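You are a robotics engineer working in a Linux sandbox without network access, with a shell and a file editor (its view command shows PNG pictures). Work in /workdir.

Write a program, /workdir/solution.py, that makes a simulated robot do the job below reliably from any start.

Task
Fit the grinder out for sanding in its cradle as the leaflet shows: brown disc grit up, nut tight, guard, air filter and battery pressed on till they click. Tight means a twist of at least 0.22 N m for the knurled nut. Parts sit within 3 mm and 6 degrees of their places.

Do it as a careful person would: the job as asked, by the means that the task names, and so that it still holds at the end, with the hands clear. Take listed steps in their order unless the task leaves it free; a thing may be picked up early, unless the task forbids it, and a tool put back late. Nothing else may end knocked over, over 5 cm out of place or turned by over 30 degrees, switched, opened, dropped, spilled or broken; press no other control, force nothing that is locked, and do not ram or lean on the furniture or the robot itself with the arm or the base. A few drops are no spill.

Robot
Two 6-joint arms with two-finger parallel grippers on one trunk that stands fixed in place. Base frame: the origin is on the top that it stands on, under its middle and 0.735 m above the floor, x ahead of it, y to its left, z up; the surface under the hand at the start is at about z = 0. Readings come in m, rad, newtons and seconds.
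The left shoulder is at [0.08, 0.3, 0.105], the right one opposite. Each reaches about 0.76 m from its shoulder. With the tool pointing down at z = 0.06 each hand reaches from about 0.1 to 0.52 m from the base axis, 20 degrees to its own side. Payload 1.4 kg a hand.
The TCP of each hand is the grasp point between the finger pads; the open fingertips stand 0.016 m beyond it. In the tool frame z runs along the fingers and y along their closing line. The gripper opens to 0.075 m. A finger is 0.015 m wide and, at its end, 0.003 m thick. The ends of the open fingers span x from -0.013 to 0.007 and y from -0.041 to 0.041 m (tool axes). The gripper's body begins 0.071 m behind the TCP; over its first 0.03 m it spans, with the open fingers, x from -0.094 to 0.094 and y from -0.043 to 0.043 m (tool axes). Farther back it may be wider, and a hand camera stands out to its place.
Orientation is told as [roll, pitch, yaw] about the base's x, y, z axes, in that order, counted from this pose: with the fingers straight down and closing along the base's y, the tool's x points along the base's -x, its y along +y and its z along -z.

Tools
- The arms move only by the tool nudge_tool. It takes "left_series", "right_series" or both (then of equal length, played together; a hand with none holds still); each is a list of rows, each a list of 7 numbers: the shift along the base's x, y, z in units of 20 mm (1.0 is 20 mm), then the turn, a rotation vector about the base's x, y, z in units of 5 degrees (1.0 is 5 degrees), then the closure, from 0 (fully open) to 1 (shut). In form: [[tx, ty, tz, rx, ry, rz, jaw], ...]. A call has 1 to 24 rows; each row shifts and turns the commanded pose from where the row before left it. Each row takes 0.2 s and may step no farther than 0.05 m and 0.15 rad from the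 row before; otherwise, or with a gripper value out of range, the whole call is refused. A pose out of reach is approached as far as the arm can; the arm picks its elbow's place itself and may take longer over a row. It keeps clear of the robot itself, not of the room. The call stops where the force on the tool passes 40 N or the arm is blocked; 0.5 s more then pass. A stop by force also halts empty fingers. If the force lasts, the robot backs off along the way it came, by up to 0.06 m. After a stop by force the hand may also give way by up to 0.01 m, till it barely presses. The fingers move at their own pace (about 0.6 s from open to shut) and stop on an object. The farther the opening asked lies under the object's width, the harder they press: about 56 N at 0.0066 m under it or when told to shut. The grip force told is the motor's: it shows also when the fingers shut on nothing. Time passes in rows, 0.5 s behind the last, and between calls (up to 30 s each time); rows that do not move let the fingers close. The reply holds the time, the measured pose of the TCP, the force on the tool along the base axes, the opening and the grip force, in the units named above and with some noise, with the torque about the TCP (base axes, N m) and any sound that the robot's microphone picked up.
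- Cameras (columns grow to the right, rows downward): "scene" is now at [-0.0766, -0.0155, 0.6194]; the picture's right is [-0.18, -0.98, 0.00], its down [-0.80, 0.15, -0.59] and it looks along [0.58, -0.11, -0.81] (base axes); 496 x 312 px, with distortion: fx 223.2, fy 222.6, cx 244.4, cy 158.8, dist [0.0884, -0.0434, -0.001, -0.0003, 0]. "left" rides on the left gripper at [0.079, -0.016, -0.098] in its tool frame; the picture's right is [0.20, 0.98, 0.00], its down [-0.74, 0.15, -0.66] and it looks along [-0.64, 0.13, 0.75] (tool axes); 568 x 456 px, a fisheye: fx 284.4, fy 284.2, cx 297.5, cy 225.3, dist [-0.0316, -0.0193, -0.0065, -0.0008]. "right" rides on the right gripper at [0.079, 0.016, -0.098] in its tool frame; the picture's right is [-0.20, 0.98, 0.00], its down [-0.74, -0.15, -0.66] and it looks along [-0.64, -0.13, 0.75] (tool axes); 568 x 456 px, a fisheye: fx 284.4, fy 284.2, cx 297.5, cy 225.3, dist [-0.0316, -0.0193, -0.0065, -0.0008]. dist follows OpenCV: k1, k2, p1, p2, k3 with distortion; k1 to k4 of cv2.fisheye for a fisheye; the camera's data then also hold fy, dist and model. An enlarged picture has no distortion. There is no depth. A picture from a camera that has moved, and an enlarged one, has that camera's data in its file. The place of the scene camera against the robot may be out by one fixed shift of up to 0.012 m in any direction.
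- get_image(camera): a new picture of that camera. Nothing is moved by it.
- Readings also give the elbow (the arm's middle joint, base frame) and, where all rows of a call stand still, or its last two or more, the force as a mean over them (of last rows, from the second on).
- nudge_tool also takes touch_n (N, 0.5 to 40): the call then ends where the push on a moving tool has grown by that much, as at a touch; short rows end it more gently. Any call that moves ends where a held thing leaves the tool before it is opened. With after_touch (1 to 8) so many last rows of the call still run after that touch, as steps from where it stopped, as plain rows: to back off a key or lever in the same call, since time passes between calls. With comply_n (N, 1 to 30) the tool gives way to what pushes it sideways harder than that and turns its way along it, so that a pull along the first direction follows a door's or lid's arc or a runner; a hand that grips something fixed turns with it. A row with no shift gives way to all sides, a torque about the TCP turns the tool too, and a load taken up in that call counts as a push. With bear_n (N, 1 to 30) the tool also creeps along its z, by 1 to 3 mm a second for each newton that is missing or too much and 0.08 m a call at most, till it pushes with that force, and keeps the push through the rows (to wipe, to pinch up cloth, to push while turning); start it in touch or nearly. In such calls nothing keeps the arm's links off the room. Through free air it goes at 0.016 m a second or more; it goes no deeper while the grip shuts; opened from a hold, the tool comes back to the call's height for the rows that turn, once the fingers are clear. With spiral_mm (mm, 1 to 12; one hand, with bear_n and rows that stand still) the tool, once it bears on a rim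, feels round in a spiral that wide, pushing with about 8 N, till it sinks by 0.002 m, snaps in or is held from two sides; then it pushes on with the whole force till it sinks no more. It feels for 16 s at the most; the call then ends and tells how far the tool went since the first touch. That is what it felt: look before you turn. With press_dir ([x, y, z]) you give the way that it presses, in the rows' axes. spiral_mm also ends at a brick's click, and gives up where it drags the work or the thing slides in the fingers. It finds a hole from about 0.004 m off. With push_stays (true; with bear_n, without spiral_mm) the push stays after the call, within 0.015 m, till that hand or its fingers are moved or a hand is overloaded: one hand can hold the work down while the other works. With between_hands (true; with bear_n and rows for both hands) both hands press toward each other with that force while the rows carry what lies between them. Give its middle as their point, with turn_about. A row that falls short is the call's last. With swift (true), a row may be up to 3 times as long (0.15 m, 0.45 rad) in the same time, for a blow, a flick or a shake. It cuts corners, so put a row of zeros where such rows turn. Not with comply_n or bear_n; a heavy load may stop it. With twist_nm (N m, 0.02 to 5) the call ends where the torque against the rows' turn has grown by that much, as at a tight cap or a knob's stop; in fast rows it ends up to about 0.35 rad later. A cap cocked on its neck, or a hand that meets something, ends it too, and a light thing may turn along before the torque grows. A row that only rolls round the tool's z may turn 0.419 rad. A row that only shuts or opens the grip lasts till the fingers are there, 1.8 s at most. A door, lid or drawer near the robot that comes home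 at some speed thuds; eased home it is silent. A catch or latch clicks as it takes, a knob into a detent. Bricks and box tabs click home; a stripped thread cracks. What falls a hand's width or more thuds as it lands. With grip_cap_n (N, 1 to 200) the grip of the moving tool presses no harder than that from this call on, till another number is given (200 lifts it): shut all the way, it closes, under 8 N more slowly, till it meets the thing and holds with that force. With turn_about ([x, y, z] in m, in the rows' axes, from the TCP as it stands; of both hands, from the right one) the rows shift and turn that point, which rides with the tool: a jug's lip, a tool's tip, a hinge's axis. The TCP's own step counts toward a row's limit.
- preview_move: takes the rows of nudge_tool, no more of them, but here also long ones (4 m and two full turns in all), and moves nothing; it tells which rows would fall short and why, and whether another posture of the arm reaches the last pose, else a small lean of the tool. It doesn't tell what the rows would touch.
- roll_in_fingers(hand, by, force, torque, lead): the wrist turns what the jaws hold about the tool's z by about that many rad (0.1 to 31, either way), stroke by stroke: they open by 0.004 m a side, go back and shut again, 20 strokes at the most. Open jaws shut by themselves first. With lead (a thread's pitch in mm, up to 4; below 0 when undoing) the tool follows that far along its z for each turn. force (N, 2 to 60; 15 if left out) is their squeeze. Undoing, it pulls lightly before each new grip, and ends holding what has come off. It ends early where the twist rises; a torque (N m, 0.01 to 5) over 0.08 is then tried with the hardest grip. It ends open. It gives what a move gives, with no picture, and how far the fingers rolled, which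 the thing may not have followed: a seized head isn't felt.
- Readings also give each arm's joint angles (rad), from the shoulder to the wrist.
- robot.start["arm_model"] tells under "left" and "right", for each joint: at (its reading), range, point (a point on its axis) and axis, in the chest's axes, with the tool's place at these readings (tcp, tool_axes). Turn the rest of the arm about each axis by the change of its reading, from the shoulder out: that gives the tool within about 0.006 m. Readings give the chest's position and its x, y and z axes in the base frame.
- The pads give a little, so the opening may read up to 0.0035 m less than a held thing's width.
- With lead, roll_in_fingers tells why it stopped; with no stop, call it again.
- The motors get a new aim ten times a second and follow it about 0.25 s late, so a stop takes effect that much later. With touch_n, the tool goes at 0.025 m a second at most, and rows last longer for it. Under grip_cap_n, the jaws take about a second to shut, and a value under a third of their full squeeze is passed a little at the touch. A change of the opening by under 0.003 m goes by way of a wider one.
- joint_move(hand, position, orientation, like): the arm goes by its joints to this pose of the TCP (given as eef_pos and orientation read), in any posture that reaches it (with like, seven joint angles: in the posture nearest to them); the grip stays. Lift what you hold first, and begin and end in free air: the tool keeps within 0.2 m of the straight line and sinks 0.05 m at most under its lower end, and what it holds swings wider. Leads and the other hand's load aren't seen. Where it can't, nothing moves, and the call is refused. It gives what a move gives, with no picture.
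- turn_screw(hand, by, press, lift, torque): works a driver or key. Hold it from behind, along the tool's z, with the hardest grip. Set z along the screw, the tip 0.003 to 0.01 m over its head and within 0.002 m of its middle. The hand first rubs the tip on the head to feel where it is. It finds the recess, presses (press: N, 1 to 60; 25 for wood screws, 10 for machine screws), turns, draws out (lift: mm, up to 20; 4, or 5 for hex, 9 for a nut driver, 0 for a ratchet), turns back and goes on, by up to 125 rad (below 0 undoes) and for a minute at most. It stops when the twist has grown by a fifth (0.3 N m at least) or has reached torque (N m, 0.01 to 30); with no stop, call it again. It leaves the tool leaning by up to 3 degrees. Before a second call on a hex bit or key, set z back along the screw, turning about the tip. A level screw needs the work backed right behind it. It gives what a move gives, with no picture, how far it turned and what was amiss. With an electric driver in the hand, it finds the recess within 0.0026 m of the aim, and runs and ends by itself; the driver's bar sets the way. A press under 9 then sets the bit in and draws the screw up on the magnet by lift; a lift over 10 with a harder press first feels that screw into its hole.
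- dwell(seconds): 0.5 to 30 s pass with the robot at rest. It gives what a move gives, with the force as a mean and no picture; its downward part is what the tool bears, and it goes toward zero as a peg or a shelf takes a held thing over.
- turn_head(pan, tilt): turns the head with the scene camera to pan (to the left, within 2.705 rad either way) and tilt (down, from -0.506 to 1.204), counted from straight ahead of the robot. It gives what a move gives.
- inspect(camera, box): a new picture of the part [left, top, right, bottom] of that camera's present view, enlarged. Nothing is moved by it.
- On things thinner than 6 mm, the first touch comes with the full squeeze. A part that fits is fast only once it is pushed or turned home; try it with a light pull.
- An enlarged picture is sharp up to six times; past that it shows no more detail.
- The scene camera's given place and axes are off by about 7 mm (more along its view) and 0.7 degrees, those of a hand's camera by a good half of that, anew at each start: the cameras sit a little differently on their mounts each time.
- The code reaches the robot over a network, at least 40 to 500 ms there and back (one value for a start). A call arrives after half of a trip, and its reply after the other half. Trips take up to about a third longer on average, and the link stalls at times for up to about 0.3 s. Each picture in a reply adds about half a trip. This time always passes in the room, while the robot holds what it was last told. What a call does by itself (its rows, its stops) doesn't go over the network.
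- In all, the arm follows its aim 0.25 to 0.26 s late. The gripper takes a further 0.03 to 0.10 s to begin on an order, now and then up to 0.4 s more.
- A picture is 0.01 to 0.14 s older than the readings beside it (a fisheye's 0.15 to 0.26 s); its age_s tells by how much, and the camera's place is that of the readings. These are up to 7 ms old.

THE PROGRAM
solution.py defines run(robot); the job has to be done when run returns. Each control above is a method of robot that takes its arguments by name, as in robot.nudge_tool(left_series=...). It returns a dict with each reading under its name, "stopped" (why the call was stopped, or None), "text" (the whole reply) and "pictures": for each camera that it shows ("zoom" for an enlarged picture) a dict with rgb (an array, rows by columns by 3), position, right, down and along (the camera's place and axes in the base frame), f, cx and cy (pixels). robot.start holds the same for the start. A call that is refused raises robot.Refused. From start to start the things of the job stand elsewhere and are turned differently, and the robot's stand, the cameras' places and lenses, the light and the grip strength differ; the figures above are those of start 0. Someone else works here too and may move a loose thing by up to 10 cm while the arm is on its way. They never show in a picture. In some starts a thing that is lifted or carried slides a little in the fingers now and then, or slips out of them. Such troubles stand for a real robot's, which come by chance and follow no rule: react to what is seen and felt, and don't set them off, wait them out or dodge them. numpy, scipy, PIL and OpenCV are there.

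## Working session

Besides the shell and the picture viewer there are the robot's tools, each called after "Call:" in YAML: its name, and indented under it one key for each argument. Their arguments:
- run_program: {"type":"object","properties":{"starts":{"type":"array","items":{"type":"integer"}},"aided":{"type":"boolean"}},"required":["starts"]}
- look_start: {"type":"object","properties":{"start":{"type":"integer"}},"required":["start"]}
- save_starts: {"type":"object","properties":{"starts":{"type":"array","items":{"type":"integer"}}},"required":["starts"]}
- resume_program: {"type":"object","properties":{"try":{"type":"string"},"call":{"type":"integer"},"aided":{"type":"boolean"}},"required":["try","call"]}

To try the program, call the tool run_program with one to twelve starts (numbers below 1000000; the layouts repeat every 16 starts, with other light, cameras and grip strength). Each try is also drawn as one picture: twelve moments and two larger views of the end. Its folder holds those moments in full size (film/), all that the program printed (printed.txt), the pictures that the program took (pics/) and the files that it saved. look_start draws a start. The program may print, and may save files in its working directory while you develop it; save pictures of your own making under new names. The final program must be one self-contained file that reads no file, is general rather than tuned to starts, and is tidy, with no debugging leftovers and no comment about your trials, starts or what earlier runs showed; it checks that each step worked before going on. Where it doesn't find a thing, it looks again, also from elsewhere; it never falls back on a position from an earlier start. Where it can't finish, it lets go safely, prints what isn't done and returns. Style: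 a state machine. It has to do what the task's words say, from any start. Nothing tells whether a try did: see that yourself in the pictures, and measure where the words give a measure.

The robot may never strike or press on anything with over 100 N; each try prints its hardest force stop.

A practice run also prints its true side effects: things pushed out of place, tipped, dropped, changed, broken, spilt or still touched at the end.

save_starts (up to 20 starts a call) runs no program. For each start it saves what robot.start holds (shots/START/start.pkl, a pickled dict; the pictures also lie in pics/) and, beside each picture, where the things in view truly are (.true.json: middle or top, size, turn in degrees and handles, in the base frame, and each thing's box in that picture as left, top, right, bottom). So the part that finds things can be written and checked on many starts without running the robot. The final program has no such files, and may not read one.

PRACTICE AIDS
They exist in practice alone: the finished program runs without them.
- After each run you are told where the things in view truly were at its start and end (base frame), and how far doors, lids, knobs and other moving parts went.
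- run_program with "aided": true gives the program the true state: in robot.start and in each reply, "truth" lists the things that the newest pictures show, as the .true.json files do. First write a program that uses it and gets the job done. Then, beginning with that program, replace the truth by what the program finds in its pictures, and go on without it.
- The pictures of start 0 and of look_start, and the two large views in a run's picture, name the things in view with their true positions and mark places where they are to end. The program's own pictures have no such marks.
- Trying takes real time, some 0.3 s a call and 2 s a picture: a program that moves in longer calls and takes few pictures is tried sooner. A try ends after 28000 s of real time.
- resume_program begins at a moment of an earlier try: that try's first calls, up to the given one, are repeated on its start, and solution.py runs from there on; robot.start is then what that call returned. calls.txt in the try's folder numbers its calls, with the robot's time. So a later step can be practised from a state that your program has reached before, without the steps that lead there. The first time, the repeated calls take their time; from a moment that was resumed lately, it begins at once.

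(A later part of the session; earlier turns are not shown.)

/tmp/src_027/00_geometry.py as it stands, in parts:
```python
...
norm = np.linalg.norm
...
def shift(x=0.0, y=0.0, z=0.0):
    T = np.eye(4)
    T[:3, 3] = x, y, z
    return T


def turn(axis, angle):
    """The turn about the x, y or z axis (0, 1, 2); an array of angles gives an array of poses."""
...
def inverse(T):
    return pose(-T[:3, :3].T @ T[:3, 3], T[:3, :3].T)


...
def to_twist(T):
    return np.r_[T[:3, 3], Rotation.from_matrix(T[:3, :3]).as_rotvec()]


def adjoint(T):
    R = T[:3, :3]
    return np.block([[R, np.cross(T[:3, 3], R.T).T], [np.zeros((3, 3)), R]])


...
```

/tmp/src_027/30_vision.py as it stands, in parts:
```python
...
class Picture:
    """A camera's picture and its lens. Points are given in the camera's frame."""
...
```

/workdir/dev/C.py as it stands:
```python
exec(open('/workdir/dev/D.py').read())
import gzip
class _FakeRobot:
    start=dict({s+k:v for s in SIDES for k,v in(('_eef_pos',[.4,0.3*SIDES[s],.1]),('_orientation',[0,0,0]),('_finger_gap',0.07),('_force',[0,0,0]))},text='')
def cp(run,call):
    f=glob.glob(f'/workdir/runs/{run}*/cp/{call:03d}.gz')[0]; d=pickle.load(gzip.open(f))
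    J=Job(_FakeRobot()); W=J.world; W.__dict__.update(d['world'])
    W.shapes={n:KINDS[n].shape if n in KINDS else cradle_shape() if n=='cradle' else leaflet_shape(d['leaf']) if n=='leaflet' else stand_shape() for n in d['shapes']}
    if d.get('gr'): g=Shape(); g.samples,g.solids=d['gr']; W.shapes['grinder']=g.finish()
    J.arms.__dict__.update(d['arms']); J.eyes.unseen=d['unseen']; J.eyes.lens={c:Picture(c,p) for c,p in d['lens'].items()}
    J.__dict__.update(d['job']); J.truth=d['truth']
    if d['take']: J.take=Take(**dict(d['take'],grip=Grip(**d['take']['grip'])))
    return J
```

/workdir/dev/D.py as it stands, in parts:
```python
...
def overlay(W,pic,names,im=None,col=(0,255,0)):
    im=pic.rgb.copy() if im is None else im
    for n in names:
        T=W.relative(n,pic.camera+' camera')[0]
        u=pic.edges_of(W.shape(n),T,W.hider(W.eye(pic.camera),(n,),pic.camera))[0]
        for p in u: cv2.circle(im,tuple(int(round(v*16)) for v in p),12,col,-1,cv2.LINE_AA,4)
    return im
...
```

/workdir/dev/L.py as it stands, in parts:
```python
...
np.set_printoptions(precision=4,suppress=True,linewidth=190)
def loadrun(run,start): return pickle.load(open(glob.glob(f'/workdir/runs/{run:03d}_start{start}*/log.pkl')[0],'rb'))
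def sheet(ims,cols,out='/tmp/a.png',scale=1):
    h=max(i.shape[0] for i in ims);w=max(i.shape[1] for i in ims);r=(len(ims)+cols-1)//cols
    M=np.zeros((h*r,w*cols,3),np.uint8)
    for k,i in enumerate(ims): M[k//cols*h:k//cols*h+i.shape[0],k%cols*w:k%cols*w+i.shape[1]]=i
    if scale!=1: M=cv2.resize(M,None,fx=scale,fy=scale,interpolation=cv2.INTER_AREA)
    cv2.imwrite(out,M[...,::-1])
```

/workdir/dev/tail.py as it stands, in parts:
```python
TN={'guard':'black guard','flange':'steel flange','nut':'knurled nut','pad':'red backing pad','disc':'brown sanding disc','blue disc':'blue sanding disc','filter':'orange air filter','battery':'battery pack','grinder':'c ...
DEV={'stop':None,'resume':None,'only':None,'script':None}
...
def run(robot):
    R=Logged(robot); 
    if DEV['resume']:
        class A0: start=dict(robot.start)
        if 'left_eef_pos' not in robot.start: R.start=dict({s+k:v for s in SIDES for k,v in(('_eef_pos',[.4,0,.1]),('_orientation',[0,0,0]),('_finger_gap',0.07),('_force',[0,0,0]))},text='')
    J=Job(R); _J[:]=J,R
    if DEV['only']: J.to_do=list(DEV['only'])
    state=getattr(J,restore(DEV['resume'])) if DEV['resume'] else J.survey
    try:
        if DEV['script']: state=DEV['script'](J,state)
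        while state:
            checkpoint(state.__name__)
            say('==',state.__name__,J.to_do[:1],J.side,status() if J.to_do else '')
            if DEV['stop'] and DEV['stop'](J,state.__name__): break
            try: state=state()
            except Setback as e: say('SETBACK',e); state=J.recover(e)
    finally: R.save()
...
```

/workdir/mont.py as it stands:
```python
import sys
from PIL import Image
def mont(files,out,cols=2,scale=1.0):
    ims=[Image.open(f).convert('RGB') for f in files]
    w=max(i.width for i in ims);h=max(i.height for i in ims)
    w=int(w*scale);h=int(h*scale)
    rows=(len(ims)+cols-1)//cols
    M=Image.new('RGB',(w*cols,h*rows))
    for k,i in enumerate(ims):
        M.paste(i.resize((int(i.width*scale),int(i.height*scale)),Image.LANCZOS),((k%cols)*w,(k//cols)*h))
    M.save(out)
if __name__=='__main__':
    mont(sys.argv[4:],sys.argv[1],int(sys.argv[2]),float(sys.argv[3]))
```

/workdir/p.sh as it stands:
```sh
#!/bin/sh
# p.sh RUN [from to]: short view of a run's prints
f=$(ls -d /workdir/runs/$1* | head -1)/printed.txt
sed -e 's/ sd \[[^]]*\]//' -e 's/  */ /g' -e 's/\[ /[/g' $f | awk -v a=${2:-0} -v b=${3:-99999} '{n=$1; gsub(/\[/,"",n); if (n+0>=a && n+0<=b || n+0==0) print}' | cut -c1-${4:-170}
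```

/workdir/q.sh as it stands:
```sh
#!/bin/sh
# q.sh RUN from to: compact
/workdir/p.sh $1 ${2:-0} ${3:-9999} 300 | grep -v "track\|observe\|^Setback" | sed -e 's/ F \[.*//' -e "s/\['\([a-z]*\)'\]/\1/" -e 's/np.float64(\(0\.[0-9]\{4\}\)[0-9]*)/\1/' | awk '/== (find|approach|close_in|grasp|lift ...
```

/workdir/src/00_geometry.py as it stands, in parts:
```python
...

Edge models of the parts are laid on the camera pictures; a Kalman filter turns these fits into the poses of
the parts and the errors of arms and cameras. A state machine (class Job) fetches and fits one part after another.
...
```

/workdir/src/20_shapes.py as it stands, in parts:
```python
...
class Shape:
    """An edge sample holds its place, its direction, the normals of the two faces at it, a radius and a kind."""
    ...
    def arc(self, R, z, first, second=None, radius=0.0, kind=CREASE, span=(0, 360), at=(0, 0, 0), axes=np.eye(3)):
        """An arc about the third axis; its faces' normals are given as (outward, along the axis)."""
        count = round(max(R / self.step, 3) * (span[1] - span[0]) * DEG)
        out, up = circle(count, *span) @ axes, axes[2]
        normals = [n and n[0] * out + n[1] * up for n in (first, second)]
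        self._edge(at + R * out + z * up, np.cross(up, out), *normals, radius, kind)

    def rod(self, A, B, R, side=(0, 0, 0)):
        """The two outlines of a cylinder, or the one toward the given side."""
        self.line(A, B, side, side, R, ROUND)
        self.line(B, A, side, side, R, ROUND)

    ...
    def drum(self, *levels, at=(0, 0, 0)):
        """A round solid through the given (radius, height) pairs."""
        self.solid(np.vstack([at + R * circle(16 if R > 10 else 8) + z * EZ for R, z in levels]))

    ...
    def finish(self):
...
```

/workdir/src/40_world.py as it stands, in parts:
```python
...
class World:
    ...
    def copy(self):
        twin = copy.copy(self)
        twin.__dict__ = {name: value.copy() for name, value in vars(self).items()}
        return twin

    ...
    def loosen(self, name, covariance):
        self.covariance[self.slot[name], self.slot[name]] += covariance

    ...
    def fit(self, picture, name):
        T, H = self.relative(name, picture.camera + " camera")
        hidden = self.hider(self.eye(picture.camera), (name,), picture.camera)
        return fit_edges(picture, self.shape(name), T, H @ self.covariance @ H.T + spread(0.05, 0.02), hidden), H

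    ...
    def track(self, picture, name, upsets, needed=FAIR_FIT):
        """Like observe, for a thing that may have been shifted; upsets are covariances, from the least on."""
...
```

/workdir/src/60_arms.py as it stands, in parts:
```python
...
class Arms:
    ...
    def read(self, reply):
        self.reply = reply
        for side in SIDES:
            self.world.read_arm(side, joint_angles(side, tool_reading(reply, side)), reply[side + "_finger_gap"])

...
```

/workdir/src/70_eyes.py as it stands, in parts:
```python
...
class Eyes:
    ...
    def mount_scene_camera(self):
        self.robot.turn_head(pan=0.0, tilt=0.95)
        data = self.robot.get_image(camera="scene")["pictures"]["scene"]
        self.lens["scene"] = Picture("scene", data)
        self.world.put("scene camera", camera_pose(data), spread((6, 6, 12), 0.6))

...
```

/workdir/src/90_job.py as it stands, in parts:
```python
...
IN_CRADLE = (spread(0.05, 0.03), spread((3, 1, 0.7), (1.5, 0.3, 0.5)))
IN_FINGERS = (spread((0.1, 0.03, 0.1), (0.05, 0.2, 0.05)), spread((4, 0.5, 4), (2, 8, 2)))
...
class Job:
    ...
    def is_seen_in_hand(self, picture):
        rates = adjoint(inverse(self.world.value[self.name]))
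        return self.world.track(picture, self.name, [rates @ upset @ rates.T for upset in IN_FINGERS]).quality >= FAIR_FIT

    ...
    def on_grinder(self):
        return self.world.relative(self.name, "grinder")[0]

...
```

```bash
cd /workdir; cat /tmp/all.txt | awk '{s=$1; $1=""; a[s]=a[s]" ;"$0} END{for(i=0;i<16;i++) print i,a[i]}' | sed -e 's/ ([0-9]*s)//g' -e 's/  */ /g' | cut -c1-330; ./q.sh 030 0 300 120 | grep -v "settle\|  seat\|on_seat"
```

```text
0 ; guard | r h-125 t32v 0.72 ; flange | l h-85 t25 1.11 ; pad | l h-75 t50 0.64 ; disc | l h-30 t50 0.29 ; nut | l h-77 t21v S 0.85 drag [ 60. -12. 0. 10. -2. 4.] n13 | l h-91 t25 0.95 ; filter | r h-135 t15 0.45 ; battery | r h4 t25 S 0.75
1 ; guard | l h-119 t46 0.35 ; flange | l h48 t36v S 0.92 drag [-40. -35. 0. -5. -4. -7.] n8 | l h-12 t25v 1.11 ; pad | l h-60 t50 0.57 ; disc | l h-15 t50 0.28 ; nut | r h83 t39v 1.17 ; filter | r h14 t25v 0.76 ; battery | r h-54 t46v 0.62
2 ; guard | r h68 t39 0.90 ; flange | l h-11 t25 1.10 ; pad | l h-60 t50 0.57 ; disc | l h-15 t50 0.28 ; nut | r h95 t39 0.98 ; filter | l h20 t39v S 0.62 ; battery | r h68 t32 S 0.70
3 ; guard | r h134 t25v S 0.75 ; flange | l h86 t0v S 0.66 drag [46. 34. 0. -3. -3. -1.] n9 | l h-94 t25 0.51 ; pad | l h-60 t50 0.57 ; disc | l h-15 t50 0.28 ; nut | r h97 t43 S 0.71 drag [ 13. -33. 0. -3. -1. 1.] n6 | r h98 t39 1.06 ; filter | r h142 t32 0.75 ; battery | r h58 t32 0.53
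4 ; guard | r h144 t39 0.90 ; flange | l h8 t39v 0.97 ; pad | l h-60 t50 0.57 ; disc | l h-15 t50 0.28 ; nut | r h-61 t39v 1.17 ; filter | r h2 t32 0.69 ; battery | r h87 t32v 0.49
5 ; guard | r h5 t25 S 0.76 ; flange | r h12 t39v 1.05 ; pad | l h-60 t50 0.57 ; disc | l h-15 t50 0.28 ; nut | l h-123 t25v 1.20 ; filter | r h92 t25 0.70 ; battery | r h64 t25 S 0.75
6 ; guard | r h2 t25 S 0.76 ; flange | r h177 t32v 0.44 ; pad | l h-60 t50 0.57 ; disc | l h-15 t50 0.28 ; nut | r h-10 t39 1.17 ; filter | r h145 t18 0.73 ; battery | r h77 t46v 0.40
7 ; guard | r h-73 t39 0.35 ; flange | l h-82 t12 S -0.22 drag [145. -26. 0. 3. -11. -3.] n19 | l h-95 t18 0.50 ; pad | l h-60 t50 0.57 ; disc | l h-15 t50 0.28 ; nut | r h69 t39v 1.09 ; filter | r h-46 t25v 0.76 ; battery | r h-10 t46 0.65
8 ; guard | l h-75 t32 0.89 ; flange | l h37 t32v 1.10 ; pad | l h-60 t50 0.57 ; disc | l h-15 t50 0.28 ; nut | r h90 t41 S 0.27 drag [-10. -85. 0. 0. 2. -3.] n13 | r h94 t39v 1.07 ; filter | r h-34 t25v 0.74 ; battery | r h-4 t46 0.61
9 ; guard | r h37 t0v S 0.52 ; flange | r h116 t37 S 0.00 drag [ 38. -67. 0. -7. -16. 3.] n11 | r h91 t32 0.96 ; pad | l h-60 t50 0.57 ; disc | l h-15 t50 0.28 ; nut | r h14 t39 1.17 ; filter | r h-79 t25 0.76 ; battery | r h61 t25 S 0.75
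10 ; guard | l h-156 t39 S 0.26 ; flange | l h77 t30v 0.46 ; pad | l h-45 t50 0.32 ; disc | l h-15 t50 0.29 ; nut | l h-105 t24 S 0.41 drag [26. 80. 0. 9. -5. 2.] n14 | l h-30 t25 1.01 ; filter | r h53 t25 0.76 ; battery | r h-40 t25 0.35
11 ; guard | r h-90 t18 S 0.71 ; flange | r h84 t39v 1.01 ; pad | l h-45 t58 0.36 ; disc | l h-15 t50 0.24 ; nut | l h-42 t25 1.20 ; filter | r h104 t18 0.71 ; battery | r h41 t25 0.53
12 ; guard | r h-25 t46 0.65 ; flange | r h169 t39v 1.05 ; pad | l h-60 t50 0.57 ; disc | l h-15 t50 0.28 ; nut | l h-11 t32 1.18 ; filter | r h-17 t25 0.76 ; battery | r h39 t46 0.62
13 ; guard | r h65 t0v S 0.66 ; flange | l h-103 t25 1.11 ; pad | l h-60 t50 0.57 ; disc | l h-15 t50 0.28 ; nut | r h-44 t39 1.17 ; filter | r h104 t18v 0.48 ; battery | r h46 t25 S 0.75
14 ; guard | r h-0 t25 1.20 ; flange | l h-41 t30v S 0.33 drag [-76. 42. 0. 7. 1. -2.] n14 | r h4 t25 1.04 ; pad | l h-75 t58 0.79 ; disc | l h-90 t74 0.45 ; nut | r h-45 t25 1.20 ; filter | r h-70 t15 0.33 ; battery | r h-84 t39v S 0.66
15 ; guard | r h-16 t25 1.20 ; flange | r h10 t25 1.11 ; pad | l h-75 t58 0.79 ; disc | l h-90 t74 0.45 ; nut | r h-52 t25 1.20 ; filter | r h148 t15 0.23 ; battery | r h31 t46v 0.35
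[0 0s] == survey guard left TRUE [193. -317. 27.] z0 tilt 0 yaw -173.0 gap 75.0
[10 25s] find guard left
[10 25s] approach guard left
[13 45s] close_in guard left
[17 55s] take left direct 0.34 miss [0. -0.6 -6. ]
[17 55s] grasp guard left
[18 57s] lift guard left
[20 62s] == carry guard left TRUE [196. -304. 80.] z52 tilt 1 yaw -165.0 gap 3.6
[24 74s] seat off [10.5 11.7 91.9] lean 3.0 yaw -2.3 TRUE [370. 69. 224.] z193 tilt 3 yaw -92.0 gap 3.5
[24 74s] align guard left
[28 85s] seat off [-4.6 -1.9 29.9] lean 0.4 yaw 0.2 TRUE [358. 83. 161.] z133 tilt 1 yaw -89.0 gap 3.5
[30 90s] seat off [-0.3 0.2 21.6] lean 0.2 yaw -0.2 TRUE [361. 79. 152.] z125 tilt 0 yaw -90.0 gap 3.5
[30 90s] insert guard left
[33 97s] seat off [0.1 1.2 5.8] lean 0.7 yaw 0.7 TRUE [361. 79. 138.] z110 tilt 0 yaw -89.0 gap 3.5
[36 104s] seat off [-0.1 0.9 1.8] lean 0.3 yaw 0.2 TRUE [360. 79. 134.] z105 tilt 1 yaw -90.0 gap 3.5
[36 104s] press guard left
[37 106s] PLAY None ['heard: snap']
[38 107s] release guard left
[40 111s] verify guard left
[42 116s] verified
[42 116s] find flange left
[42 116s] approach flange left
[45 147s] close_in flange left
[49 154s] take left shift 0.94 miss [-0.2 -0.7 -1.3]
[49 155s] == drag flange left TRUE [276. 173. 4.] z0 tilt 0 yaw 78.0 gap 0.1
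[54 168s] approach flange left
[57 177s] close_in flange left
[61 184s] take left direct 1.09 miss [-0.6 1.2 -0.4]
[61 184s] grasp flange left
[62 185s] lift flange left
[64 189s] == carry flange left TRUE [244. 142. 55.] z50 tilt 1 yaw 80.0 gap 34.5
[65 193s] PLAY stopped in row 14 (left hand): the held thing left the tool; the commanded pose is now the measured one [
[65 193s] SETBACK the arm was stopped on its way
[65 193s] == take_stock flange left TRUE [259. 145. 4.] z0 tilt 0 yaw 15.0 gap 0.0
[65 193s] find flange left
[66 194s] renewed {'hand': 'left', 'position': [0.265, 0.1146, 0.218], 'like': [0.86, -0.164, 0.0, 1.625, 1.314, 1.979, 
[69 199s] approach flange left
[72 208s] close_in flange left
[77 218s] take left direct 1.01 miss [-0.1 -0.2 -0.5]
[77 218s] grasp flange left
[78 219s] lift flange left
[80 223s] == carry flange left TRUE [258. 145. 58.] z53 tilt 3 yaw 20.0 gap 34.1
[83 235s] seat off [0.1 -2.8 62.1] lean 1.8 yaw 60.1 TRUE [357. 90. 192.] z187 tilt 2 yaw -53.0 gap 34.1
[83 235s] align flange left
[86 243s] seat off [-0.3 -0.1 51.6] lean 0.4 yaw 60.1 TRUE [360. 90. 181.] z177 tilt 1 yaw -53.0 gap 34.1
[90 254s] seat off [0.2 -0.5 43. ] lean 0.1 yaw 60.0 TRUE [360. 89. 173.] z168 tilt 1 yaw -53.0 gap 34.1
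[90 254s] insert flange left
[93 263s] seat off [0. 0.6 28.8] lean 0.2 yaw 59.8 TRUE [361. 90. 158.] z154 tilt 1 yaw -53.0 gap 34.1
[96 272s] seat off [0.2 1. 2.8] lean 1.1 yaw 60.3 TRUE [361. 90. 132.] z128 tilt 0 yaw -53.0 gap 34.1
[96 272s] release flange left
[98 276s] verify flange left
[100 280s] verified
[100 280s] find pad left
[100 280s] approach pad left
[102 288s] close_in pad left
[106 295s] take left direct 0.55 miss [0.8 2.3 0.3]
[106 295s] grasp pad left
[109 301s] lift pad left
[111 305s] == carry pad left TRUE [278. 236. 142.] z98 tilt 31 yaw -91.0 gap 8.9
[114 312s] seat off [-0.9 2.9 55.1] lean 0.4 yaw -13.4 TRUE [363. 91. 198.] z188 tilt 1 yaw -87.0 gap 8.9
[114 313s] align pad left
[117 320s] seat off [0.3 -1.1 43.8] lean 1.2 yaw -15.2 TRUE [360. 90. 186.] z175 tilt 1 yaw -89.0 gap 8.9
[122 330s] seat off [0.3 2.8 34.5] lean 0.3 yaw -12.7 TRUE [362. 91. 178.] z168 tilt 1 yaw -88.0 gap 8.9
[122 330s] insert pad left
[125 338s] seat off [0.8 -0.7 19.7] lean 0.6 yaw -15.4 TRUE [359. 89. 163.] z153 tilt 1 yaw -90.0 gap 8.9
[128 347s] seat off [0.4 -0.5 1.5] lean 0.3 yaw -14.8 TRUE [360. 90. 145.] z134 tilt 1 yaw -90.0 gap 8.9
[128 347s] release pad left
[131 352s] verify pad left
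[134 357s] verified
[134 357s] find disc left
[134 357s] approach disc left
[137 366s] close_in disc left
[143 381s] take left direct 0.23 miss [0.5 1.5 -1. ]
[143 381s] grasp disc left
[146 389s] lift disc left
[148 395s] == carry disc left TRUE [416. 240. 121.] z84 tilt 38 yaw -94.0 gap 0.1
[151 405s] seat off [1. 2. 41.2] lean 6.7 yaw 30.5 TRUE [361. 88. 193.] z185 tilt 6 yaw -136.0 gap 0.1
[151 405s] align disc left
[154 412s] seat off [3.1 -3.1 26.6] lean 6.7 yaw 27.5 TRUE [358. 87. 178.] z170 tilt 6 yaw -137.0 gap 0.1
[156 417s] seat off [-4. -4.5 16.5] lean 6.8 yaw 28.5 TRUE [361. 90. 167.] z160 tilt 7 yaw -135.0 gap 0.1
[156 417s] insert disc left
[159 426s] seat off [3.8 4.5 11.5] lean 5.0 yaw 31.8 TRUE [364. 86. 164.] z158 tilt 5 yaw -134.0 gap 0.1
[162 438s] seat off [0.7 -0.6 4.4] lean 6.5 yaw 29.7 TRUE [359. 89. 157.] z149 tilt 7 yaw -136.0 gap 0.1
[162 438s] release disc left
[165 446s] verify disc left
[168 451s] verified
[168 451s] find nut left
[168 451s] approach nut left
[170 458s] close_in nut right
[174 465s] take right direct 1.17 miss [-1.3 -0.4 -1.1]
[174 465s] grasp nut right
[175 466s] lift nut right
[176 469s] PLAY stopped in row 11 (right hand): the held thing left the tool; the commanded pose is now the measured one
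[176 469s] SETBACK the knurled nut is not in the hand
[176 469s] == take_stock nut right TRUE [318. -273. 7.] z0 tilt 0 yaw 71.0 gap 0.0
[176 469s] find nut right
[177 470s] renewed {'hand': 'right', 'position': [0.3155, -0.2771, 0.0725], 'like': [-0.202, -0.188, 0.0, 2.26, 0.855, 0
[179 474s] approach nut right
[181 481s] close_in nut right
[185 488s] take right direct 1.17 miss [-0.1 -0.8 -1.3]
[185 488s] grasp nut right
[186 490s] lift nut right
[188 494s] == carry nut right TRUE [313. -275. 56.] z49 tilt 1 yaw 70.0 gap 38.9
[192 508s] seat off [-0. 2.3 31.6] lean 0.7 yaw 119.2 TRUE [358. 89. 193.] z186 tilt 1 yaw 145.0 gap 39.0
[192 508s] align nut right
[195 519s] seat off [-1.8 -0.1 22.8] lean 0.5 yaw 120.4 TRUE [358. 92. 184.] z177 tilt 1 yaw 146.0 gap 38.9
[199 535s] seat off [0.4 1.3 14.9] lean 0.4 yaw 120.1 TRUE [359. 90. 176.] z169 tilt 1 yaw 146.0 gap 38.6
[199 535s] insert nut right
[202 548s] seat off [-0.4 1.5 7.8] lean 0.5 yaw 119.8 TRUE [359. 90. 169.] z162 tilt 0 yaw 145.0 gap 39.0
[202 548s] release nut right
[204 554s] == reach_nut nut right off [-0.4 1.5 7.8] lean 0.5 yaw 119.8 TRUE [360. 90. 169.] z162 tilt 0 yaw 146.0 gap 5
[212 573s] screw nut left
[214 590s] twist 0.13 raw 0.09 hand [-1.8 3.2 156.7] off [-0.4 0.5 7.8] lean 1.6 yaw 119.9 TRUE [363. 91. 169.] z161 til
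[216 596s] screw nut left
[219 602s] find filter left
[219 602s] approach filter left
[223 615s] close_in filter right
[227 625s] take right direct 0.74 miss [-0.5 1.7 1. ]
[227 625s] grasp filter right
[228 627s] lift filter right
[230 632s] == carry filter right TRUE [196. -71. 75.] z53 tilt 0 yaw 14.0 gap 56.5
[233 645s] seat off [-2.9 3.9 67.5] lean 0.8 yaw -180.0 TRUE [363. -57. 148.] z125 tilt 1 yaw 90.0 gap 56.5
[233 645s] align filter right
[236 654s] seat off [-0.3 -0.3 50.6] lean 0.9 yaw -179.6 TRUE [359. -61. 132.] z109 tilt 1 yaw 90.0 gap 56.5
[238 659s] seat off [0.4 0.6 46.1] lean 0.2 yaw -179.4 TRUE [360. -62. 127.] z104 tilt 1 yaw 90.0 gap 56.5
[238 659s] insert filter right
[241 668s] seat off [-0.3 -0.7 31.5] lean 0.1 yaw -179.9 TRUE [359. -61. 112.] z90 tilt 0 yaw 90.0 gap 56.5
[244 687s] seat off [-0.4 -0.6 1.2] lean 0.7 yaw 179.8 TRUE [359. -61. 82.] z59 tilt 1 yaw 90.0 gap 56.5
[244 687s] press filter right
[245 691s] PLAY None ['heard: snap']
[246 696s] release filter right
[248 704s] verify filter right
[250 709s] verified
[250 709s] find battery right
[250 709s] approach battery right
[252 715s] close_in battery right
[256 725s] take right direct 0.60 miss [1.3 0.1 0.6]
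[256 725s] grasp battery right
[257 727s] lift battery right
[259 732s] == carry battery right TRUE [502. -333. 92.] z40 tilt 4 yaw 126.0 gap 61.9
[263 746s] seat off [5.7 1.5 95.6] lean 2.8 yaw -2.2 TRUE [360. -156. 170.] z119 tilt 2 yaw -92.0 gap 61.9
[263 746s] align battery right
[266 755s] seat off [-0.8 5.8 80.3] lean 1.8 yaw 1.2 TRUE [363. -150. 156.] z104 tilt 3 yaw -89.0 gap 61.9
[268 764s] seat off [-1.2 0.5 78.6] lean 0.6 yaw 0.2 TRUE [358. -151. 153.] z102 tilt 1 yaw -90.0 gap 61.9
[268 764s] insert battery right
[271 779s] seat off [0.3 -0.4 57. ] lean 0.2 yaw -0.2 TRUE [359. -151. 133.] z83 tilt 1 yaw -90.0 gap 61.9
[275 807s] seat off [0.1 0.6 4.9] lean 1.0 yaw -0.1 TRUE [359. -151. 82.] z31 tilt 1 yaw -90.0 gap 61.9
[275 807s] press battery right
[277 815s] PLAY None ['heard: snap']
[278 819s] release battery right
[281 825s] verify battery right
[283 830s] verified
[283 830s] == finish [] right 
The grinder is fitted out for sanding.
```

```bash
cd /workdir; ./p.sh 030 146 163 150; python3 mont.py /tmp/m.png 3 0.7 runs/030_start1/ov/1{50,51,53,54,56,58}.jpg; grep -h "left the tool" -A0 runs/030_start1/printed.txt | cut -c1-400; sed -n '62,66p;174,177p' runs/030_start1/calls.txt
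```

```text
[0 0s] == survey ['guard'] left TRUE [193. -317. 27.] z0 tilt 0 yaw -173.0 gap 75.0 F [0. 0.3 0.5]
[0 1s] observe left left q0.86 n102 d [-4.8 -4.1 3.3] [-0.3 -0.1 0.3]
[0 1s] observe right right q0.84 n102 d [1.6 1.1 -0.1] [0. 0.4 -0.1]
Setback: the arm was stopped on its way.
[146 389s] == lift ['disc'] left TRUE [420. 241. 71.] z34 tilt 37 yaw -93.0 gap 0.2 F [1.3 0.2 -3. ]
[148 395s] track left disc q0.84 n62 d [2. 1.1 0.6] [-0.1 0.5 0.7]
[148 395s] == carry ['disc'] left TRUE [416. 240. 121.] z84 tilt 38 yaw -94.0 gap 0.1 F [-0.1 -0.3 -3.9]
[150 401s] track scene grinder q0.80 n214 d [0.1 -0. -0. ] [-0. -0. -0.]
[150 401s] track scene disc q0.82 n97 d [1.4 -2. 1.8] [0.8 -0.4 -0.5]
[151 404s] track left grinder q0.63 n548 d [1.8 -2. -0.3] [-0. 0. -0.4]
[151 405s] track left disc q0.83 n62 d [0.3 2.7 -0.1] [-0.1 -0. 2.2]
[151 405s] seat off [1. 2. 41.2] lean 6.7 yaw 30.5 TRUE [361. 88. 193.] z185 tilt 6 yaw -136.0 gap 0.1 F [0.4 1.7 3.2]
[151 405s] == align ['disc'] left off [1. 2. 41.2] lean 6.7 yaw 30.5 TRUE [361. 88. 193.] z185 tilt 6 yaw -136.0 gap 0.1 F [0.4 1.7 3.2]
[153 410s] track left grinder q0.54 n467 d [-1.9 2. -0.4] [0.2 0.1 0.3]
[153 410s] track left disc q0.82 n63 d [0.6 0.2 -0. ] [0. -0. 0.2]
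[154 412s] track scene grinder q0.80 n224 d [0. -0.1 0. ] [-0. -0. -0.]
[154 412s] track scene disc q0.82 n97 d [-0.3 -2.9 0.1] [0.3 -0. -2.2]
[154 412s] seat off [3.1 -3.1 26.6] lean 6.7 yaw 27.5 TRUE [358. 87. 178.] z170 tilt 6 yaw -137.0 gap 0.1 F [0.2 -0.6 3. ]
[155 414s] settle miss [0. 0. -0.3]
[156 417s] track left grinder q0.52 n358 d [-0.2 0.5 0.3] [0.1 0. 0. ]
[156 417s] track left disc q0.84 n65 d [-5.6 -1.6 -0.3] [0.2 -0.7 -1.3]
[156 417s] seat off [-4. -4.5 16.5] lean 6.8 yaw 28.5 TRUE [361. 90. 167.] z160 tilt 7 yaw -135.0 gap 0.1 F [-0.4 -0.3 3.6]
[156 417s] == insert ['disc'] left off [-4. -4.5 16.5] lean 6.8 yaw 28.5 TRUE [361. 90. 167.] z160 tilt 7 yaw -135.0 gap 0.1 F [-0.4 -0.3 3.6]
[158 424s] track left grinder q0.54 n322 d [0.6 -0.2 -0.2] [0. 0. -0.1]
[158 424s] track left disc q0.79 n66 d [0.8 0.4 0.1] [-0. -0.3 0.3]
[159 426s] track scene grinder q0.78 n243 d [0. -0. 0.] [-0. -0. -0.]
[159 426s] track scene disc q0.82 n97 d [5. 2.5 -0.1] [0.4 -0.3 2.2]
[159 426s] seat off [3.8 4.5 11.5] lean 5.0 yaw 31.8 TRUE [364. 86. 164.] z158 tilt 5 yaw -134.0 gap 0.1 F [1.3 2.9 3.5]
[161 435s] track left grinder q0.59 n390 d [-1.3 1. -0.1] [0.1 0.1 0.2]
[161 435s] track left disc q0.83 n63 d [-0. -0.3 0.1] [0. -0.1 -0.2]
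[162 437s] track scene grinder q0.75 n277 d [0.1 -0. 0. ] [-0. 0. -0.]
[162 438s] track scene disc q0.85 n97 d [0.1 0.2 0.1] [0.1 -0.1 0.2]
[162 438s] seat off [0.7 -0.6 4.4] lean 6.5 yaw 29.7 TRUE [359. 89. 157.] z149 tilt 7 yaw -136.0 gap 0.1 F [5. -1.5 -0.9]
[162 438s] == release ['disc'] left off [0.7 -0.6 4.4] lean 6.5 yaw 29.7 TRUE [359. 89. 157.] z149 tilt 7 yaw -136.0 gap 0.1 F [5. -1.5 -0.9]
Setback: the knurled nut is not in the hand.
The grinder is fitted out for sanding.
[ 65  193s]   PLAY stopped in row 14 (left hand): the held thing left the tool; the commanded pose is now the measured one ['heard: thud', 'stopped in row 14 (left hand): the held thing left the tool; the commanded pose is now the measured one']
--
[176  469s]   PLAY stopped in row 11 (right hand): the held thing left the tool; the commanded pose is now the measured one ['stopped in row 11 (right hand): the held thing left the tool; the commanded pose is now the measured one']
62 169.9 s nudge_tool
63 172.8 s nudge_tool
64 172.8 s inspect
65 177.3 s nudge_tool
66 178.2 s joint_move
174 435.6 s nudge_tool
175 437.1 s nudge_tool
176 440.8 s nudge_tool
177 441.7 s joint_move
```

View /tmp/m.png

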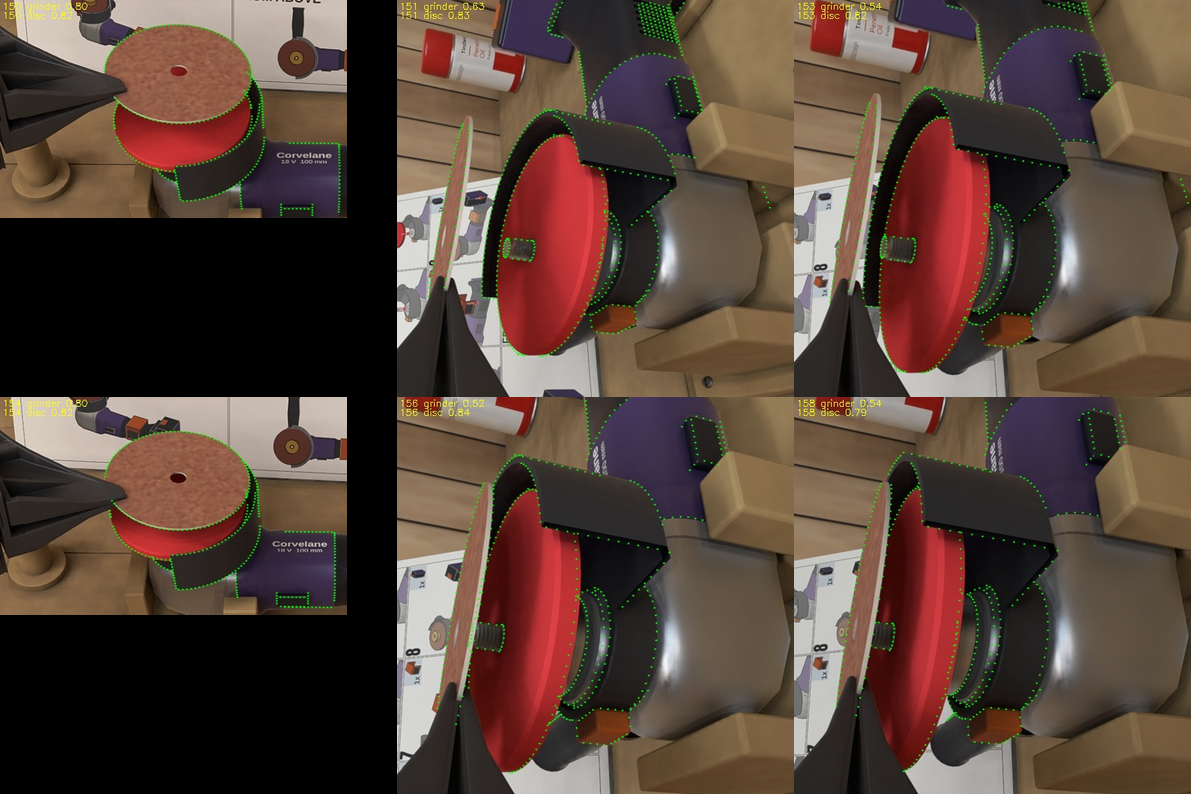

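```bash
cd /workdir; cat > /tmp/r.py <<'E'
exec(open('/workdir/dev/C.py').read())
np.set_printoptions(precision=1,suppress=True)
def replay(run,start,c0,c1,shape=None,verbose=True,ims=None):
    J=cp(f'{run:03d}',c0); L=loadrun(run,start); W=J.world; name=J.name; errs=[]
    if shape: W.shapes[name]=shape
    for i in range(c0+1,c1+1):
        n,k,d=L[i]
        if 'left_eef_pos' in d and n in('nudge_tool','joint_move'): J.arms.read(d)
        if n in('inspect','get_image'):
            cam=k['camera']; pic=Picture(cam,d['pictures']['zoom' if n=='inspect' else cam])
            W.track(pic,'grinder',IN_CRADLE); b=W.value[name]
            rates=adjoint(inverse(b)); qs=[]
            for u in IN_FINGERS:
                t=W.copy(); t.loosen(name,rates@u@rates.T); qs.append(t.fit(pic,name)[0].quality)
            J.is_seen_in_hand(pic); tr=[t for j in range(i+1) for t in L[j][2].get('truth') or [] if t['name']==TN[name]][-1]
            g=[t for j in range(i+1) for t in L[j][2].get('truth') or [] if t['name']=='cordless grinder'][-1]
            T=J.on_grinder(); G=shift(g['centre'][0]-0.051,g['centre'][1]+0.096)@turn(2,-np.pi/2)
            e=(G@T)[:3,3]-tr['centre']; errs.append(e*1000)
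            if verbose: print(i,cam,'q %.2f %.2f'%tuple(qs),'d',to_twist(inverse(b)@W.value[name])*([1000]*3+[57]*3),'err',e*1000)
            if ims is not None: ims.append((pic.rgb,overlay(W,pic,[name])))
    return np.array(errs)
E
cat > /tmp/a.py <<'E'
exec(open('/tmp/r.py').read())
ims=[]; replay(30,1,148,162,ims=ims)
sheet([cv2.resize(ims[4][0][100:500,60:260],None,fx=2.2,fy=2.2,interpolation=cv2.INTER_CUBIC),cv2.resize(ims[4][1][100:500,60:260],None,fx=2.2,fy=2.2,interpolation=cv2.INTER_CUBIC),cv2.resize(ims[0][1][10:210,130:380],None,fx=2.2,fy=2.2,interpolation=cv2.INTER_CUBIC)],3)
E
python3 /tmp/a.py; for r in 024 025 026 027; do grep -h "== carry \['disc'\]\|== release \['disc'\]" runs/$r*/printed.txt | cut -c1-40; done
```

```text
150 scene q 0.82 0.84 d [ 1.2 -0.2 -0.   0.1 -0.1 -0.2] err [-1.4 -0.1  0.9]
151 left q 0.73 0.83 d [ 0.3  2.7 -0.1 -0.1 -0.   2.2] err [1.  1.  0.1]
153 left q 0.82 0.83 d [ 0.6  0.2 -0.   0.  -0.   0.2] err [1.4 1.1 0.4]
154 scene q 0.82 0.85 d [-0.3 -2.6  0.1  0.1  0.  -2.1] err [-1.1 -0.1  0.5]
156 left q 0.74 0.84 d [-5.6 -1.6 -0.3  0.2 -0.7 -1.3] err [-5.5  4.   1.4]
158 left q 0.79 0.84 d [ 0.8  0.4  0.1  0.  -0.3  0.3] err [-4.2  3.3  0.1]
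159 scene q 0.82 0.85 d [ 5.2  2.7 -0.4  0.2 -0.3  2.2] err [ 0.5  0.2 -0.6]
161 left q 0.83 0.86 d [-0.  -0.3  0.1 -0.  -0.1 -0.2] err [-0.7  0.2 -0.8]
162 scene q 0.85 0.85 d [ 0.1  0.2  0.   0.  -0.   0.2] err [ 0.4  0.3 -0.7]
[141  457s] == carry ['disc'] left  TRUE
[153  499s] == release ['disc'] left  of
[140  497s] == carry ['disc'] left  TRUE
[154  556s] == release ['disc'] left  of
[135  556s] == carry ['disc'] left  TRUE
[146  595s] == release ['disc'] left  of
```

View /tmp/a.png

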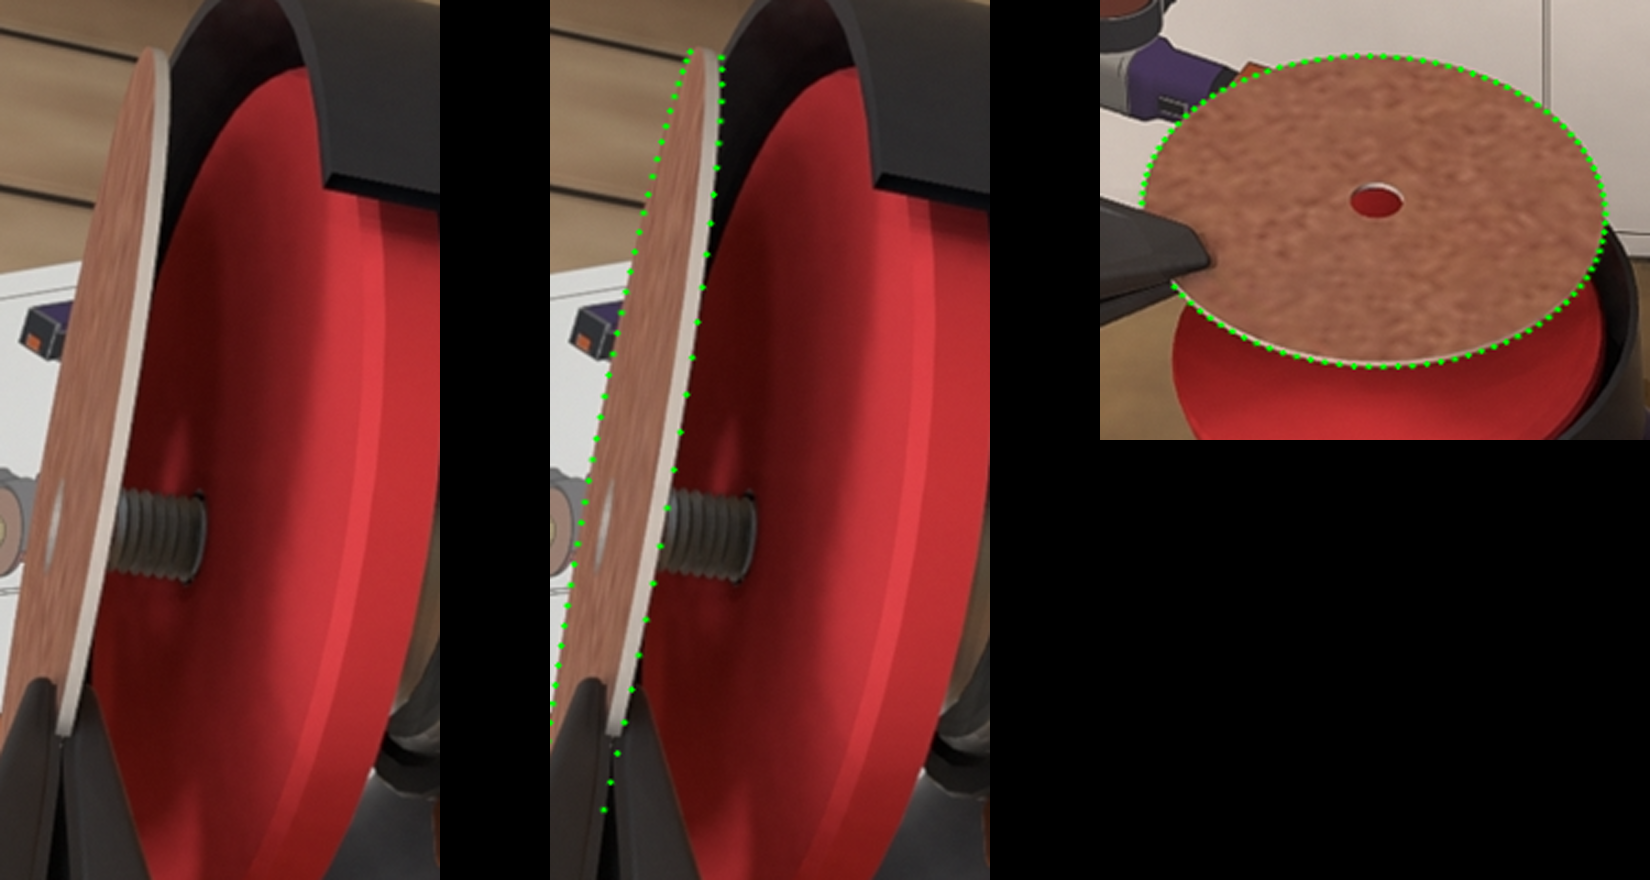

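```bash
cd /workdir; cat > /tmp/a.py <<'E'
exec(open('/tmp/r.py').read())
def ds(t,R,rods,hole):
    s=Shape()
    s.arc(R,t,(0,1),(1,0)); s.arc(R,0,(0,-1),(1,0))
    for _ in range(rods): s.rod((0,0,0.3),(0,0,t-0.3),R)
    if hole: s.arc(hole,t,(0,1),(-1,0))
    s.drum((50,0),(50,1)); return s.finish()
S=[(25,4,141,153),(26,5,140,154),(27,6,135,146),(30,1,148,162)]
for nm,sh in (('old',None),('1.2',ds(1.2,50,2,5.6)),('1.4',ds(1.4,50,2,5.6)),('1.2 49.8',ds(1.2,49.8,2,5.6))):
    print(nm)
    for a in S:
        e=replay(*a,shape=sh,verbose=False); print('  ',a,norm((e-np.median(e,0)*0)[:,:2],axis=1),e.mean(0))
E
python3 /tmp/a.py
```

```text
old
   (25, 4, 141, 153) [0.9 0.4 1.  0.1 1.  0.5 0.9] [ 0.1  0.1 -0.5]
   (26, 5, 140, 154) [1.4 0.5 0.3 0.7 0.5 1.  0.6] [-0.3  0.1  0.7]
   (27, 6, 135, 146) [1.6 1.4 0.6 0.6 0.2 0.3 0.3] [-0.   0.1  0.1]
   (30, 1, 148, 162) [1.4 1.4 1.7 1.1 6.8 5.4 0.6 0.8 0.5] [-1.1  1.1  0.1]
1.2
   (25, 4, 141, 153) [0.9 0.3 0.8 0.3 1.1 0.8 0.7] [ 0.1  0.3 -0.7]
   (26, 5, 140, 154) [0.6 1.5 2.3 1.6 0.4 1.  0.4] [0.2 0.1 0.3]
   (27, 6, 135, 146) [0.9 5.6 3.4 0.3 0.4 0.4 0.2] [-1.   0.7 -0.3]
   (30, 1, 148, 162) [0.3 0.6 1.  0.6 1.9 4.9 0.5 0.9 0.4] [-0.4  0.8  0. ]
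1.4
   (25, 4, 141, 153) [1.8 0.1 0.6 0.2 1.  0.7 1. ] [ 0.4  0.2 -0.9]
   (26, 5, 140, 154) [0.5 3.1 2.6 0.8 1.7 1.5 0.4] [1.1 0.7 0.1]
   (27, 6, 135, 146) [0.9 5.3 2.8 0.3 0.4 0.4 0.2] [-0.9  0.7 -0.5]
   (30, 1, 148, 162) [0.2 0.6 0.8 0.6 1.9 2.9 1.4 0.9 0.4] [ 0.3  0.4 -0.1]
1.2 49.8
   (25, 4, 141, 153) [0.3 0.5 1.  0.4 1.  0.6 0.6] [-0.1  0.1 -0.6]
   (26, 5, 140, 154) [1.1 1.  2.1 2.  0.4 0.9 0.5] [-0.1  0.2  0.5]
   (27, 6, 135, 146) [1.7 6.2 4.  0.4 0.2 0.3 0.2] [-1.4  0.8 -0.1]
   (30, 1, 148, 162) [1.1 0.6 1.2 0.7 1.7 2.2 1.8 1.  0.2] [-0.2  0.4  0.2]
```

```bash
cd /workdir; cat > /tmp/a.py <<'E'
exec(open('/tmp/r.py').read())
def ds(t,R,rods,hole):
    s=Shape()
    s.arc(R,t,(0,1),(1,0)); s.arc(R,0,(0,-1),(1,0))
    for _ in range(rods): s.rod((0,0,0.3),(0,0,t-0.3),R)
    if hole: s.arc(hole,t,(0,1),(-1,0))
    s.drum((50,0),(50,1)); return s.finish()
S=[(25,4,141,153),(26,5,140,154),(27,6,135,146),(30,1,148,162)]
sh=ds(1.2,49.9,2,5.6); ims=[]
for a in S[2:]: replay(*a,shape=sh,ims=ims)
sheet([cv2.resize(ims[k][1][60:500,40:260],None,fx=2,fy=2,interpolation=cv2.INTER_CUBIC) for k in(1,2,12)],3)
E
python3 /tmp/a.py
```

```text
137 scene q 0.78 0.78 d [-1.7 -0.5  0.2 -0.  -0.  -0. ] err [-1.3 -0.2  0.7]
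138 left q 0.55 0.74 d [-4.2 -2.  -0.1  0.1 -0.3 -2.1] err [-5.   2.6  1.1]
140 left q 0.72 0.80 d [ 1.1  2.8 -0.3  0.1 -0.2  3.4] err [-2.3  2.5 -0.2]
141 scene q 0.79 0.79 d [ 3.6  0.6 -0.3  0.2 -0.1  1.4] err [-0.1 -0.3 -0.9]
143 left q 0.83 0.83 d [ 0.   0.  -0.  -0.   0.   0.5] err [ 0.2  0.2 -0.8]
145 left q 0.82 0.83 d [ 0.  -0.   0.1 -0.  -0.1  0.7] err [ 0.3  0.1 -0.7]
146 scene q 0.77 0.77 d [ 0.1 -0.2  0.   0.  -0.   1.2] err [ 0.1 -0.1 -0.8]
150 scene q 0.76 0.76 d [ 1.7 -0.2 -0.1  0.1 -0.   0.2] err [-0.7 -0.1  0.2]
151 left q 0.69 0.80 d [ 0.2  1.6 -0.1 -0.2  0.1  1.1] err [0.1 0.5 0. ]
153 left q 0.77 0.79 d [ 0.1  0.1 -0.  -0.  -0.  -0.1] err [-0.   1.   0.5]
154 scene q 0.74 0.77 d [ 0.6 -0.9 -0.1  0.  -0.   1.5] err [-0.6 -0.2  0.3]
156 left q 0.71 0.82 d [-0.1  2.4 -0.   0.  -0.1  1.9] err [1.2 1.3 0.7]
158 left q 0.73 0.44 d [ 0.9  0.2  0.2 -0.1 -0.3  0.1] err [ 2.4  0.6 -0.3]
159 scene q 0.71 0.78 d [-1.9 -3.6  1.5  0.6 -1.6 -3.5] err [-1.6 -0.2  1.4]
161 left q 0.85 0.85 d [ 0.8  1.7 -1.9 -0.1  0.5  1.5] err [-0.9  0.4 -0.7]
162 scene q 0.79 0.81 d [ 0.2  0.   0.   0.  -0.1 -0.2] err [ 0.1  0.3 -0.7]
```

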